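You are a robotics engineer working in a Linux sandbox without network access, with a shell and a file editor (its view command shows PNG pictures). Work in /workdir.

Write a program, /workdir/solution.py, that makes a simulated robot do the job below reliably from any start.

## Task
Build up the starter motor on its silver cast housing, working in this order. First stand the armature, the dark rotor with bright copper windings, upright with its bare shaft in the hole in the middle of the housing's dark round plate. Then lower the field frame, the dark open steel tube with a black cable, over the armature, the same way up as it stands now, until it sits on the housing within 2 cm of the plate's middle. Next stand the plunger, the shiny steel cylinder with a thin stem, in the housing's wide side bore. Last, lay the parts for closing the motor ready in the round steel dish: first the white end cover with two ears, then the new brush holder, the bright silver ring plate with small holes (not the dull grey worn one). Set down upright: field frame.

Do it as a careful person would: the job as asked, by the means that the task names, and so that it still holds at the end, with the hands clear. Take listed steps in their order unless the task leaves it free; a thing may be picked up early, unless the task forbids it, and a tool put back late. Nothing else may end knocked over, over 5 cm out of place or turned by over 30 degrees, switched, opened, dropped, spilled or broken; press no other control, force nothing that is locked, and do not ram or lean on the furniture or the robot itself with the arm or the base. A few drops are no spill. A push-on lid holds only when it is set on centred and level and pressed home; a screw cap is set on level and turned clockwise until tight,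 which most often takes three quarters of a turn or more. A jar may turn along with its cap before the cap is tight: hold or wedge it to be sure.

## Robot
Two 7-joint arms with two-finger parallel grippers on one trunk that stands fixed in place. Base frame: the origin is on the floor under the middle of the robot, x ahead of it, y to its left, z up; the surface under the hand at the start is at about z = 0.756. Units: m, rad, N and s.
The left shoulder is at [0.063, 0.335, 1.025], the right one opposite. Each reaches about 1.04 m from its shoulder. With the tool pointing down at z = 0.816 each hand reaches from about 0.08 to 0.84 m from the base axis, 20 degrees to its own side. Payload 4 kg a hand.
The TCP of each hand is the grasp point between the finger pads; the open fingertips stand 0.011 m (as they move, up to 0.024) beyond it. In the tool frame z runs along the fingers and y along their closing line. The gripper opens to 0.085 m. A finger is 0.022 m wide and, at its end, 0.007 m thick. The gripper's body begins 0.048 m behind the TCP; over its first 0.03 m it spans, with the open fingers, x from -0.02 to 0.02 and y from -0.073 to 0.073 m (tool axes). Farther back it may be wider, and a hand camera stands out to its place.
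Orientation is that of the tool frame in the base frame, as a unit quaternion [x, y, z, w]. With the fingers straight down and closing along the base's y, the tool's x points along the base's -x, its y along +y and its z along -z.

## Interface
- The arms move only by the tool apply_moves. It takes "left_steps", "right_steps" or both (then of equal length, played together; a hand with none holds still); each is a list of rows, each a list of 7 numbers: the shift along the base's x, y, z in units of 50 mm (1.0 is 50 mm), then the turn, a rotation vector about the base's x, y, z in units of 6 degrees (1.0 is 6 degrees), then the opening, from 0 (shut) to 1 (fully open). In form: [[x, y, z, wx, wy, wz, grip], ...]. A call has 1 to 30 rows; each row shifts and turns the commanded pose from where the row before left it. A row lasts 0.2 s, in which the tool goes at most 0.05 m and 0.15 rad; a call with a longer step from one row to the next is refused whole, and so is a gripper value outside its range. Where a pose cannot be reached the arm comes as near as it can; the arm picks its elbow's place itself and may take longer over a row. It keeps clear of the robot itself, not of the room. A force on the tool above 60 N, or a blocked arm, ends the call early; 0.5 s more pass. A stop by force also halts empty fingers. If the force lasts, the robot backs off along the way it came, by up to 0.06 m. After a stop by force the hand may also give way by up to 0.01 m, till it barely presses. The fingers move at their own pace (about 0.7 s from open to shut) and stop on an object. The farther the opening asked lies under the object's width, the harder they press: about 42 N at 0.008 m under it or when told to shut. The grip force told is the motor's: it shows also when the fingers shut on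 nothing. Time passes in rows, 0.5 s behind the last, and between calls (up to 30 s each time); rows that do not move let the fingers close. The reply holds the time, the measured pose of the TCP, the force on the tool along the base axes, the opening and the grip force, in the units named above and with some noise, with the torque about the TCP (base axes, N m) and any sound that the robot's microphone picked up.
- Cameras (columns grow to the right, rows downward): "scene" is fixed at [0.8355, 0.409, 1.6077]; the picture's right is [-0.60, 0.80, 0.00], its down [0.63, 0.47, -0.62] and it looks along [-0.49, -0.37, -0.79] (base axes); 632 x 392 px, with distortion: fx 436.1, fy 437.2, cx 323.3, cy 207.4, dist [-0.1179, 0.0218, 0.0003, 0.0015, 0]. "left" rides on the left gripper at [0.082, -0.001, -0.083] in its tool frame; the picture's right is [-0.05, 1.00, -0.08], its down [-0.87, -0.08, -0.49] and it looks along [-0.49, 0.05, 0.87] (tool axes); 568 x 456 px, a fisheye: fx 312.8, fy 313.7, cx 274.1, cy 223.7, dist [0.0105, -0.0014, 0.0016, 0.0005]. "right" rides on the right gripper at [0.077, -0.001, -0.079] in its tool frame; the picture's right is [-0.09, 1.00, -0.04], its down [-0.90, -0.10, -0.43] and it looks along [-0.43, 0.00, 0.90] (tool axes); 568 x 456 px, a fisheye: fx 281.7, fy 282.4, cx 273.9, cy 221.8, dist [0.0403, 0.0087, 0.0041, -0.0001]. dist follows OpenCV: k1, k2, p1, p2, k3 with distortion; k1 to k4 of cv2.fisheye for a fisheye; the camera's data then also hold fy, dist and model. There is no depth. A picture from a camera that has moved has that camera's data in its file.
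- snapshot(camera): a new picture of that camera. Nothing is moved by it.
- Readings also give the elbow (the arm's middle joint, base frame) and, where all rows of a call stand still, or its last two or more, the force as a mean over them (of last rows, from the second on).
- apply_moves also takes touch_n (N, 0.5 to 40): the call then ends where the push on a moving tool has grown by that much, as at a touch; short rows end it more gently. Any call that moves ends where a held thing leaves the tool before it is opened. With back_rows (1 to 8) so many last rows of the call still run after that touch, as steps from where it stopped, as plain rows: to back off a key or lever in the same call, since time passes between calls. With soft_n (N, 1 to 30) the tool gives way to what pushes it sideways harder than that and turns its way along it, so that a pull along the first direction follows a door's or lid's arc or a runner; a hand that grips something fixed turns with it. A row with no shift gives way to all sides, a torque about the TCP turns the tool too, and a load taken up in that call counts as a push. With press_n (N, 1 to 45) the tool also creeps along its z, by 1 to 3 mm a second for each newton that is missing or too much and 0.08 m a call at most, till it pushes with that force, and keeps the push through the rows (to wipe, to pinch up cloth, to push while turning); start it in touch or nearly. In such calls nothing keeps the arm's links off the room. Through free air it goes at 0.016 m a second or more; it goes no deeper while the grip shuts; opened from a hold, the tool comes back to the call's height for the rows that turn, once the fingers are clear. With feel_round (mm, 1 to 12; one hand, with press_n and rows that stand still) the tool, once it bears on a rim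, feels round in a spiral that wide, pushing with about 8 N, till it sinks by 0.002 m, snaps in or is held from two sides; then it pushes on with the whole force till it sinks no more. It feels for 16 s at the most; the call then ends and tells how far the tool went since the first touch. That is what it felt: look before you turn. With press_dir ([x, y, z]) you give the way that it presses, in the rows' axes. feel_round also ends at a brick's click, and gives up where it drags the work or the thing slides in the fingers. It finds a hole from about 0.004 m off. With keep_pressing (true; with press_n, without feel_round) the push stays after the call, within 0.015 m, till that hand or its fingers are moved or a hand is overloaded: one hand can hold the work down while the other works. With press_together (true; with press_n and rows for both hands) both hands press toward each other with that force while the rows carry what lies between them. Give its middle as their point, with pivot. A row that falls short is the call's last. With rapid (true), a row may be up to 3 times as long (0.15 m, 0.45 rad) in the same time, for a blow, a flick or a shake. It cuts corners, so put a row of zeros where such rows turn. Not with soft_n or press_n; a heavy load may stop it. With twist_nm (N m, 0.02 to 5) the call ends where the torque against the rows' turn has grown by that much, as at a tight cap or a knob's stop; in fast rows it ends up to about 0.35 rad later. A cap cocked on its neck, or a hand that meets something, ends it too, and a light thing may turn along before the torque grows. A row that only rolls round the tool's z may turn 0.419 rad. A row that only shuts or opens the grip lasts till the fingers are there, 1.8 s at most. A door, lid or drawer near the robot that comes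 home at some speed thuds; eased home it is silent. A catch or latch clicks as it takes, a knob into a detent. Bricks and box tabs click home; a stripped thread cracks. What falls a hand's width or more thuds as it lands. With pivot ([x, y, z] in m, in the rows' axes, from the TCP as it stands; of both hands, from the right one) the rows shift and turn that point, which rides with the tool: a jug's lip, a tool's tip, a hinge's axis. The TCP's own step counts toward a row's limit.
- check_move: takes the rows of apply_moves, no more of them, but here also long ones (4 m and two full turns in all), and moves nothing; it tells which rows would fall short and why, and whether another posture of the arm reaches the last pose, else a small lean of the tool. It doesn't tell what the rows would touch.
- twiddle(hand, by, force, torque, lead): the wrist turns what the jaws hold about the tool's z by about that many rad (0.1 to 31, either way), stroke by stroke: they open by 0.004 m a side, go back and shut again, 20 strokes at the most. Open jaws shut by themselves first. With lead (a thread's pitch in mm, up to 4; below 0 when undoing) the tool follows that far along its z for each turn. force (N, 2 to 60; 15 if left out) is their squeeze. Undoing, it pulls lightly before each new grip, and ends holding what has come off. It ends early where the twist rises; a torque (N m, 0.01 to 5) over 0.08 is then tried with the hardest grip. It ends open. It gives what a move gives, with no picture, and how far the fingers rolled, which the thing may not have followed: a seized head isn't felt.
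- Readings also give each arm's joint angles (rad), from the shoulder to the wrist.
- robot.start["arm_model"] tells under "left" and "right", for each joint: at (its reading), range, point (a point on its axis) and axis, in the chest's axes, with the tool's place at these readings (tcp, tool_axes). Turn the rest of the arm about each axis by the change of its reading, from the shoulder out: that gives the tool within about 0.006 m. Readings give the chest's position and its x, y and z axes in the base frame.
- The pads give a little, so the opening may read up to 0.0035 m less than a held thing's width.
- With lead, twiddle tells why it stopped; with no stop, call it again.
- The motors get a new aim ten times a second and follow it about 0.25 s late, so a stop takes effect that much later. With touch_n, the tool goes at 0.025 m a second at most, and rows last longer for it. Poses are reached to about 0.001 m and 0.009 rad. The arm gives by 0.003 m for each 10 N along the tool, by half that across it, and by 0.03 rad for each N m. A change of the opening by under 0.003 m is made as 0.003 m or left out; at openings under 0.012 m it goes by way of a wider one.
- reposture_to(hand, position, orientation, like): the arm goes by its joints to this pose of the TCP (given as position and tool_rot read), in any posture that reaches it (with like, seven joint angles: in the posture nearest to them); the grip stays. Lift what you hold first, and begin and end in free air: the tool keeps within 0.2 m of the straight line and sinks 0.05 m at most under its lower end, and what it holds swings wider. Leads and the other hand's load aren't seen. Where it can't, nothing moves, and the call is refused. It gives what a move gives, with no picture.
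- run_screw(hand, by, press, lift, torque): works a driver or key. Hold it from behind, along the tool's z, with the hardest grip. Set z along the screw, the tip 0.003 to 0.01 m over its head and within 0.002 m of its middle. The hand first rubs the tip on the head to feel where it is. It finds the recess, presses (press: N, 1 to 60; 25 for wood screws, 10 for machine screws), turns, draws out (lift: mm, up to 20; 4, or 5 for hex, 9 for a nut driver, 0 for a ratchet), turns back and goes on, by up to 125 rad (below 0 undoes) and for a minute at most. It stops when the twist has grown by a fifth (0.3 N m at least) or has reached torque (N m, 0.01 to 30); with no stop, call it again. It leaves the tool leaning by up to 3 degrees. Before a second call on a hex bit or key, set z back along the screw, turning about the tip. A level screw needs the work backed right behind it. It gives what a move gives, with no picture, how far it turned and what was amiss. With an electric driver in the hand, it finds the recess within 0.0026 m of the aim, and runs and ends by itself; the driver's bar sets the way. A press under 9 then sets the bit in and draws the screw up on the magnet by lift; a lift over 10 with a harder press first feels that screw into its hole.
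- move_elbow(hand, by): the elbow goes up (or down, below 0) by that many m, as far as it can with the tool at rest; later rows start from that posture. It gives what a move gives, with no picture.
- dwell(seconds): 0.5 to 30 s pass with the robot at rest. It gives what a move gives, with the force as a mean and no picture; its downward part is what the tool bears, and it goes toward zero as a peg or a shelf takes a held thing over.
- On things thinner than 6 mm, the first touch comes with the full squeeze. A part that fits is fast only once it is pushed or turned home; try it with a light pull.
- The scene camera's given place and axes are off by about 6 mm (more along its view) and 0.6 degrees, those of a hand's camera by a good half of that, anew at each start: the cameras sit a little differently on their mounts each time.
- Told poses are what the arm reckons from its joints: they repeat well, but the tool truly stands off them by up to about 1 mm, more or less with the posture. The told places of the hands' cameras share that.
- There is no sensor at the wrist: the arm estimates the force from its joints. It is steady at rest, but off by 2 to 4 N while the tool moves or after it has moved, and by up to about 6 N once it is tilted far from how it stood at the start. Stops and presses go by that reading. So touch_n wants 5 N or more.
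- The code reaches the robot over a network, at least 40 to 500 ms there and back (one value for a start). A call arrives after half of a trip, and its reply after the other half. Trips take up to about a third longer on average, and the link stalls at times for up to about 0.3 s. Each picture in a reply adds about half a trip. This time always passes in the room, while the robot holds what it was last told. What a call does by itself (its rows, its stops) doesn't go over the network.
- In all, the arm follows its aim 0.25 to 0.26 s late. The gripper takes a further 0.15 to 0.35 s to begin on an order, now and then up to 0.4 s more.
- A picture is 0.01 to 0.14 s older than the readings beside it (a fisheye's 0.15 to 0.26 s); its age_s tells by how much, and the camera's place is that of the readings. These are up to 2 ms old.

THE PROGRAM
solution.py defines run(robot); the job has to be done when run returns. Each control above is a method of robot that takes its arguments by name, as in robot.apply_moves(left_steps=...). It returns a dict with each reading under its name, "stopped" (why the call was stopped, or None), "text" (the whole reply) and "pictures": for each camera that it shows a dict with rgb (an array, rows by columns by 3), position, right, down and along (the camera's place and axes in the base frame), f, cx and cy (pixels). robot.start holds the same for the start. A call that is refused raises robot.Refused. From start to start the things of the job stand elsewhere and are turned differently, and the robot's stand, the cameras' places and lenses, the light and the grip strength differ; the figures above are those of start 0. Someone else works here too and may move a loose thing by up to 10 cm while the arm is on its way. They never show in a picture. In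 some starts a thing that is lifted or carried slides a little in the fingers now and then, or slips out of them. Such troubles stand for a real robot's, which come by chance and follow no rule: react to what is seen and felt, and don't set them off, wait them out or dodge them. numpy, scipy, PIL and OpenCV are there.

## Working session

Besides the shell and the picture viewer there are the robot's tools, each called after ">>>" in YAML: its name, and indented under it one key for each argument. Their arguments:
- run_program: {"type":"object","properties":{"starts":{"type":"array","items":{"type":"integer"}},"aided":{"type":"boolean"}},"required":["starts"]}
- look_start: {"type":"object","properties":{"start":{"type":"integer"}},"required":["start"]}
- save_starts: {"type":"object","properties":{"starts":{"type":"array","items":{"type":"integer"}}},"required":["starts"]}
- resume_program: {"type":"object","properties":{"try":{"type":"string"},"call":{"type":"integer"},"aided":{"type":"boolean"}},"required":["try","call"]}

Start 0 reads:
t: 0.0
left_position: [0.349, 0.1409, 1.1668]
left_tool_rot: [0.0, 1.0, 0.0, 0.0]
left_wrist_force: [0.0, 0.0, 0.0]
left_ft_torque: [0.0, 0.0, 0.0]
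left_gripper_width: 0.0853
left_grip_force: 0.0
left_joint angles: [0.494, 0.08, -0.093, 1.389, 0.007, 1.672, 2.557]
left_elbow: [0.0921, 0.319, 1.4439]
right_position: [0.3532, -0.1289, 1.1525]
right_tool_rot: [0.0, 1.0, 0.0, 0.0]
right_wrist_force: [0.0, 0.0, 0.0]
right_ft_torque: [0.0, 0.0, 0.0]
right_gripper_width: 0.0853
right_grip_force: 0.1
right_joint angles: [0.26, 0.117, -0.393, 1.401, 0.045, 1.63, 2.494]
right_elbow: [0.107, -0.3238, 1.4431]
chest position: [-0.0001, -0.0001, 1.0249]
chest axes: [[1.0, -0.0002, 0.0], [0.0002, 1.0, 0.0], [0.0, 0.0, 1.0]]
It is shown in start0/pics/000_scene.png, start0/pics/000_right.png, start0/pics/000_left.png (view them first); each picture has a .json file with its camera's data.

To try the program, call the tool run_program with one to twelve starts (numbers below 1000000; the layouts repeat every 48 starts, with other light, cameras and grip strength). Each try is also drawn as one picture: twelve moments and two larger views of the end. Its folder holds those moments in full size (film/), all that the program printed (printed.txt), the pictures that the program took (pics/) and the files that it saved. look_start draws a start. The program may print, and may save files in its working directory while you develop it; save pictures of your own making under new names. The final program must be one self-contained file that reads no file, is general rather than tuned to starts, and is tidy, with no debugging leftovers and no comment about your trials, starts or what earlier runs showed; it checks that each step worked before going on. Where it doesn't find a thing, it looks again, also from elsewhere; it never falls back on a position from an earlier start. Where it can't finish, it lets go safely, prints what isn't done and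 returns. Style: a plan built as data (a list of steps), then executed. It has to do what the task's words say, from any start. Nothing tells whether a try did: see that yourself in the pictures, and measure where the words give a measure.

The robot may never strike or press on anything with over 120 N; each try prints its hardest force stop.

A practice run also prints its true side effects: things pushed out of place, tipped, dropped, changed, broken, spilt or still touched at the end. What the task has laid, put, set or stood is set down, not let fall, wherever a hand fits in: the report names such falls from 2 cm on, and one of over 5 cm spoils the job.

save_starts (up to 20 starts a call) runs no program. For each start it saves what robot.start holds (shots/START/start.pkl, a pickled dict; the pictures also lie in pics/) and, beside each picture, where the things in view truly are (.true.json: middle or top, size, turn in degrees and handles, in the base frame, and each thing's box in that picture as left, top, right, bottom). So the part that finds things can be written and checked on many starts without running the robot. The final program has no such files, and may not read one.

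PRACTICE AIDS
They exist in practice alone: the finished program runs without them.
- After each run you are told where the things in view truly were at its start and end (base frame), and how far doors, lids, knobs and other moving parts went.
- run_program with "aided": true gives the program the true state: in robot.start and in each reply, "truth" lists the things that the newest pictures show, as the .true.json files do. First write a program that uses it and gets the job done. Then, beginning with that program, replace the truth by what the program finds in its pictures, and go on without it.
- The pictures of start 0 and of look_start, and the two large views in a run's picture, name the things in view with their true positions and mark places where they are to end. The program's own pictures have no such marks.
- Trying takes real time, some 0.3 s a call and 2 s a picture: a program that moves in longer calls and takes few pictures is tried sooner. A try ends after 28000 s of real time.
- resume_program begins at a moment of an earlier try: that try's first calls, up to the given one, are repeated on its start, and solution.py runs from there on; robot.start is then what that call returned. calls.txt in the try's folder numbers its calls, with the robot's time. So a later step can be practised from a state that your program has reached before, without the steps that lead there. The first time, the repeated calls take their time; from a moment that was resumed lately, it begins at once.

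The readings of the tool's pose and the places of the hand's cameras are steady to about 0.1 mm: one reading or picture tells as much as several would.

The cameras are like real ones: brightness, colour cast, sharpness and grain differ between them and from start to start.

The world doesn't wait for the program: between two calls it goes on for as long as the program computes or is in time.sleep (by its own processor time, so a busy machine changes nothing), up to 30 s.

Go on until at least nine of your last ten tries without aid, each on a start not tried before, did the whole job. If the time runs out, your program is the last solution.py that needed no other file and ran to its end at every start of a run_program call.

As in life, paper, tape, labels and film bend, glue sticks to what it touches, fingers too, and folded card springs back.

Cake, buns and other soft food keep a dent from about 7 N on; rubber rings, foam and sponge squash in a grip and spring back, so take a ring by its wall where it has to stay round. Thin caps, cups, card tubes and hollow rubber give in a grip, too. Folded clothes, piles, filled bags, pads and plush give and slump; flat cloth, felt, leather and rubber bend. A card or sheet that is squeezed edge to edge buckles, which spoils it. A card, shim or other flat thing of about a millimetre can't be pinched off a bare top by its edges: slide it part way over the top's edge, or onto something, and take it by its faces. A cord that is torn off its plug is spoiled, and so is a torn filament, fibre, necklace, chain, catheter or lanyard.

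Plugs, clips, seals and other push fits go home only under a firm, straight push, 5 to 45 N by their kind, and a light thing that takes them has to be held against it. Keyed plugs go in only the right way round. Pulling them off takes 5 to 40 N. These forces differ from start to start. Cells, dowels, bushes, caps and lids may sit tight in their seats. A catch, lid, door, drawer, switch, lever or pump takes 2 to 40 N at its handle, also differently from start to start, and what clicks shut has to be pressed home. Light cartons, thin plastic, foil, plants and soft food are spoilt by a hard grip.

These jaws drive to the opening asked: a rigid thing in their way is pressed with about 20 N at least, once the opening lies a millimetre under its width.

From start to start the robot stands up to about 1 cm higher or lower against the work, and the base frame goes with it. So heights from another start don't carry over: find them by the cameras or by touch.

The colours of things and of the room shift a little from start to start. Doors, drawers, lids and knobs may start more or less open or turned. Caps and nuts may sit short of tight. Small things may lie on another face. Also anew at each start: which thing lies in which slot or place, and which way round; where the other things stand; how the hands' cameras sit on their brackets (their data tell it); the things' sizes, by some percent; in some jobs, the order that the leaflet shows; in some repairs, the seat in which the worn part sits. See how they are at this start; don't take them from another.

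```bash
cd /workdir; ls -laR . | head -50; cat start0/pics/*.json; nproc; free -g; python3 -c "import cv2, scipy, numpy; print(cv2.__version__, scipy.__version__, numpy.__version__)"; pip list 2>/dev/null
```

```text
.:
total 16
drwxr-xr-x  4 agent agent 4096 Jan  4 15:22 .
drwxr-xr-x 22 root  root  4096 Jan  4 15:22 ..
drwxr-xr-x  2 agent agent 4096 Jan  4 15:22 pics
drwxr-xr-x  3 agent agent 4096 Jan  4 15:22 start0

./pics:
total 8
drwxr-xr-x 2 agent agent 4096 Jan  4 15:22 .
drwxr-xr-x 4 agent agent 4096 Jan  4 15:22 ..

./start0:
total 12
drwxr-xr-x 3 agent agent 4096 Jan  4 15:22 .
drwxr-xr-x 4 agent agent 4096 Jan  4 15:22 ..
drwxr-xr-x 2 agent agent 4096 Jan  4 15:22 pics

./start0/pics:
total 1104
drwxr-xr-x 2 agent agent   4096 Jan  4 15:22 .
drwxr-xr-x 3 agent agent   4096 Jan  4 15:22 ..
-rw-r--r-- 1 agent agent    274 Jan  1  1970 000_left.json
-rw-r--r-- 1 agent agent 349943 Jan  1  1970 000_left.png
-rw-r--r-- 1 agent agent    275 Jan  1  1970 000_right.json
-rw-r--r-- 1 agent agent 360178 Jan  1  1970 000_right.png
-rw-r--r-- 1 agent agent    275 Jan  1  1970 000_scene.json
-rw-r--r-- 1 agent agent 393420 Jan  1  1970 000_scene.png
{"position": [0.2669, 0.1401, 1.2503], "right": [0.0494, 0.9954, 0.0818], "down": [0.8685, -0.0833, 0.4888], "along": [0.4934, 0.0468, -0.8685], "f": 312.8, "cx": 274.1, "cy": 223.7, "fy": 313.7, "dist": [0.0105, -0.0014, 0.0016, 0.0005], "model": "fisheye", "age_s": 0.235}{"position": [0.2765, -0.1304, 1.2313], "right": [0.0908, 0.9951, 0.0393], "down": [0.8977, -0.0989, 0.4293], "along": [0.431, -0.0038, -0.9023], "f": 281.7, "cx": 273.9, "cy": 221.8, "fy": 282.4, "dist": [0.0403, 0.0087, 0.0041, -0.0001], "model": "fisheye", "age_s": 0.246}{"position": [0.8355, 0.409, 1.6077], "right": [-0.5957, 0.8032, 0.0], "down": [0.6329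, 0.4694, -0.6157], "along": [-0.4946, -0.3668, -0.7879], "f": 436.1, "cx": 323.3, "cy": 207.4, "fy": 437.2, "dist": [-0.1179, 0.0218, 0.0003, 0.0015, 0], "model": "radial", "age_s": 0.101}2
               total        used        free      shared  buff/cache   available
Mem:               3           0           3           0           0           3
Swap:              0           0           0
4.12.0 1.16.1 2.3.5
```

View /workdir/start0/pics/000_scene.png

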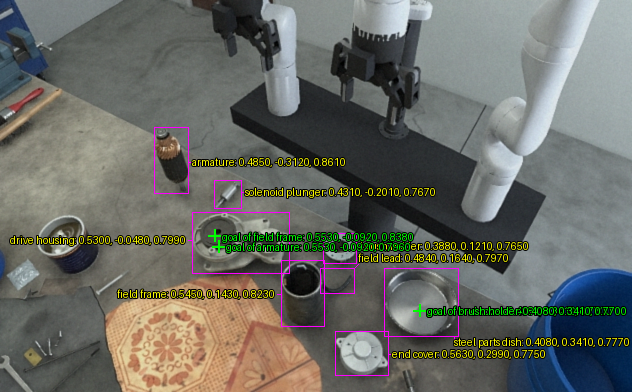

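View /workdir/start0/pics/000_right.png

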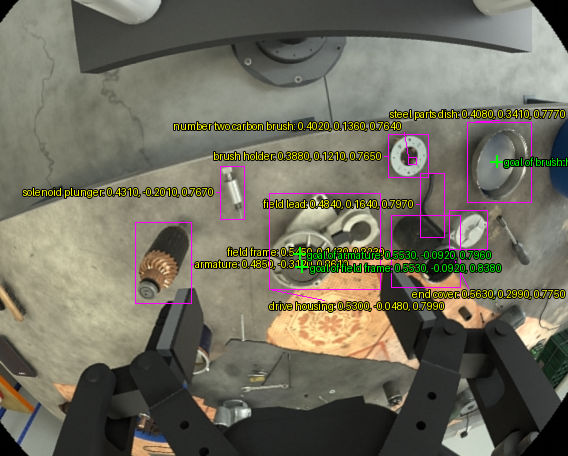

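View /workdir/start0/pics/000_left.png

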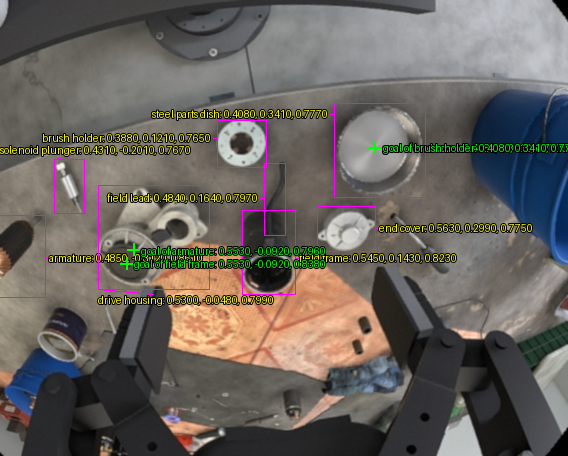

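>>> save_starts:
  starts: [0,1,2,3,4,5,6,7,8,9,10,11,12,13,14,15,16,17,18,19]

```text
shots/0: start.pkl, pics/000_scene.true.json, pics/000_right.true.json, pics/000_left.true.json
shots/1: start.pkl, pics/000_scene.true.json, pics/000_right.true.json, pics/000_left.true.json
shots/2: start.pkl, pics/000_scene.true.json, pics/000_right.true.json, pics/000_left.true.json
shots/3: start.pkl, pics/000_scene.true.json, pics/000_right.true.json, pics/000_left.true.json
shots/4: start.pkl, pics/000_scene.true.json, pics/000_right.true.json, pics/000_left.true.json
shots/5: start.pkl, pics/000_scene.true.json, pics/000_right.true.json, pics/000_left.true.json
shots/6: start.pkl, pics/000_scene.true.json, pics/000_right.true.json, pics/000_left.true.json
shots/7: start.pkl, pics/000_scene.true.json, pics/000_right.true.json, pics/000_left.true.json
shots/8: start.pkl, pics/000_scene.true.json, pics/000_right.true.json, pics/000_left.true.json
shots/9: start.pkl, pics/000_scene.true.json, pics/000_right.true.json, pics/000_left.true.json
shots/10: start.pkl, pics/000_scene.true.json, pics/000_right.true.json, pics/000_left.true.json
shots/11: start.pkl, pics/000_scene.true.json, pics/000_right.true.json, pics/000_left.true.json
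shots/12: start.pkl, pics/000_scene.true.json, pics/000_right.true.json, pics/000_left.true.json
shots/13: start.pkl, pics/000_scene.true.json, pics/000_right.true.json, pics/000_left.true.json
shots/14: start.pkl, pics/000_scene.true.json, pics/000_right.true.json, pics/000_left.true.json
shots/15: start.pkl, pics/000_scene.true.json, pics/000_right.true.json, pics/000_left.true.json
shots/16: start.pkl, pics/000_scene.true.json, pics/000_right.true.json, pics/000_left.true.json
shots/17: start.pkl, pics/000_scene.true.json, pics/000_right.true.json, pics/000_left.true.json
shots/18: start.pkl, pics/000_scene.true.json, pics/000_right.true.json, pics/000_left.true.json
shots/19: start.pkl, pics/000_scene.true.json, pics/000_right.true.json, pics/000_left.true.json
```

>>> save_starts:
  starts: [20,21,22,23,24,25,26,27,28,29,30,31,32,33,34,35,36,37,38,39]

```text
shots/20: start.pkl, pics/000_scene.true.json, pics/000_right.true.json, pics/000_left.true.json
shots/21: start.pkl, pics/000_scene.true.json, pics/000_right.true.json, pics/000_left.true.json
shots/22: start.pkl, pics/000_scene.true.json, pics/000_right.true.json, pics/000_left.true.json
shots/23: start.pkl, pics/000_scene.true.json, pics/000_right.true.json, pics/000_left.true.json
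shots/24: start.pkl, pics/000_scene.true.json, pics/000_right.true.json, pics/000_left.true.json
shots/25: start.pkl, pics/000_scene.true.json, pics/000_right.true.json, pics/000_left.true.json
shots/26: start.pkl, pics/000_scene.true.json, pics/000_right.true.json, pics/000_left.true.json
shots/27: start.pkl, pics/000_scene.true.json, pics/000_right.true.json, pics/000_left.true.json
shots/28: start.pkl, pics/000_scene.true.json, pics/000_right.true.json, pics/000_left.true.json
shots/29: start.pkl, pics/000_scene.true.json, pics/000_right.true.json, pics/000_left.true.json
shots/30: start.pkl, pics/000_scene.true.json, pics/000_right.true.json, pics/000_left.true.json
shots/31: start.pkl, pics/000_scene.true.json, pics/000_right.true.json, pics/000_left.true.json
shots/32: start.pkl, pics/000_scene.true.json, pics/000_right.true.json, pics/000_left.true.json
shots/33: start.pkl, pics/000_scene.true.json, pics/000_right.true.json, pics/000_left.true.json
shots/34: start.pkl, pics/000_scene.true.json, pics/000_right.true.json, pics/000_left.true.json
shots/35: start.pkl, pics/000_scene.true.json, pics/000_right.true.json, pics/000_left.true.json
shots/36: start.pkl, pics/000_scene.true.json, pics/000_right.true.json, pics/000_left.true.json
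shots/37: start.pkl, pics/000_scene.true.json, pics/000_right.true.json, pics/000_left.true.json
shots/38: start.pkl, pics/000_scene.true.json, pics/000_right.true.json, pics/000_left.true.json
shots/39: start.pkl, pics/000_scene.true.json, pics/000_right.true.json, pics/000_left.true.json
```

>>> save_starts:
  starts: [40,41,42,43,44,45,46,47,48,49,50,51,52,53,54,55,56,57,58,59]

```text
shots/40: start.pkl, pics/000_scene.true.json, pics/000_right.true.json, pics/000_left.true.json
shots/41: start.pkl, pics/000_scene.true.json, pics/000_right.true.json, pics/000_left.true.json
shots/42: start.pkl, pics/000_scene.true.json, pics/000_right.true.json, pics/000_left.true.json
shots/43: start.pkl, pics/000_scene.true.json, pics/000_right.true.json, pics/000_left.true.json
shots/44: start.pkl, pics/000_scene.true.json, pics/000_right.true.json, pics/000_left.true.json
shots/45: start.pkl, pics/000_scene.true.json, pics/000_right.true.json, pics/000_left.true.json
shots/46: start.pkl, pics/000_scene.true.json, pics/000_right.true.json, pics/000_left.true.json
shots/47: start.pkl, pics/000_scene.true.json, pics/000_right.true.json, pics/000_left.true.json
shots/48: start.pkl, pics/000_scene.true.json, pics/000_right.true.json, pics/000_left.true.json
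shots/49: start.pkl, pics/000_scene.true.json, pics/000_right.true.json, pics/000_left.true.json
shots/50: start.pkl, pics/000_scene.true.json, pics/000_right.true.json, pics/000_left.true.json
shots/51: start.pkl, pics/000_scene.true.json, pics/000_right.true.json, pics/000_left.true.json
shots/52: start.pkl, pics/000_scene.true.json, pics/000_right.true.json, pics/000_left.true.json
shots/53: start.pkl, pics/000_scene.true.json, pics/000_right.true.json, pics/000_left.true.json
shots/54: start.pkl, pics/000_scene.true.json, pics/000_right.true.json, pics/000_left.true.json
shots/55: start.pkl, pics/000_scene.true.json, pics/000_right.true.json, pics/000_left.true.json
shots/56: start.pkl, pics/000_scene.true.json, pics/000_right.true.json, pics/000_left.true.json
shots/57: start.pkl, pics/000_scene.true.json, pics/000_right.true.json, pics/000_left.true.json
shots/58: start.pkl, pics/000_scene.true.json, pics/000_right.true.json, pics/000_left.true.json
shots/59: start.pkl, pics/000_scene.true.json, pics/000_right.true.json, pics/000_left.true.json
```

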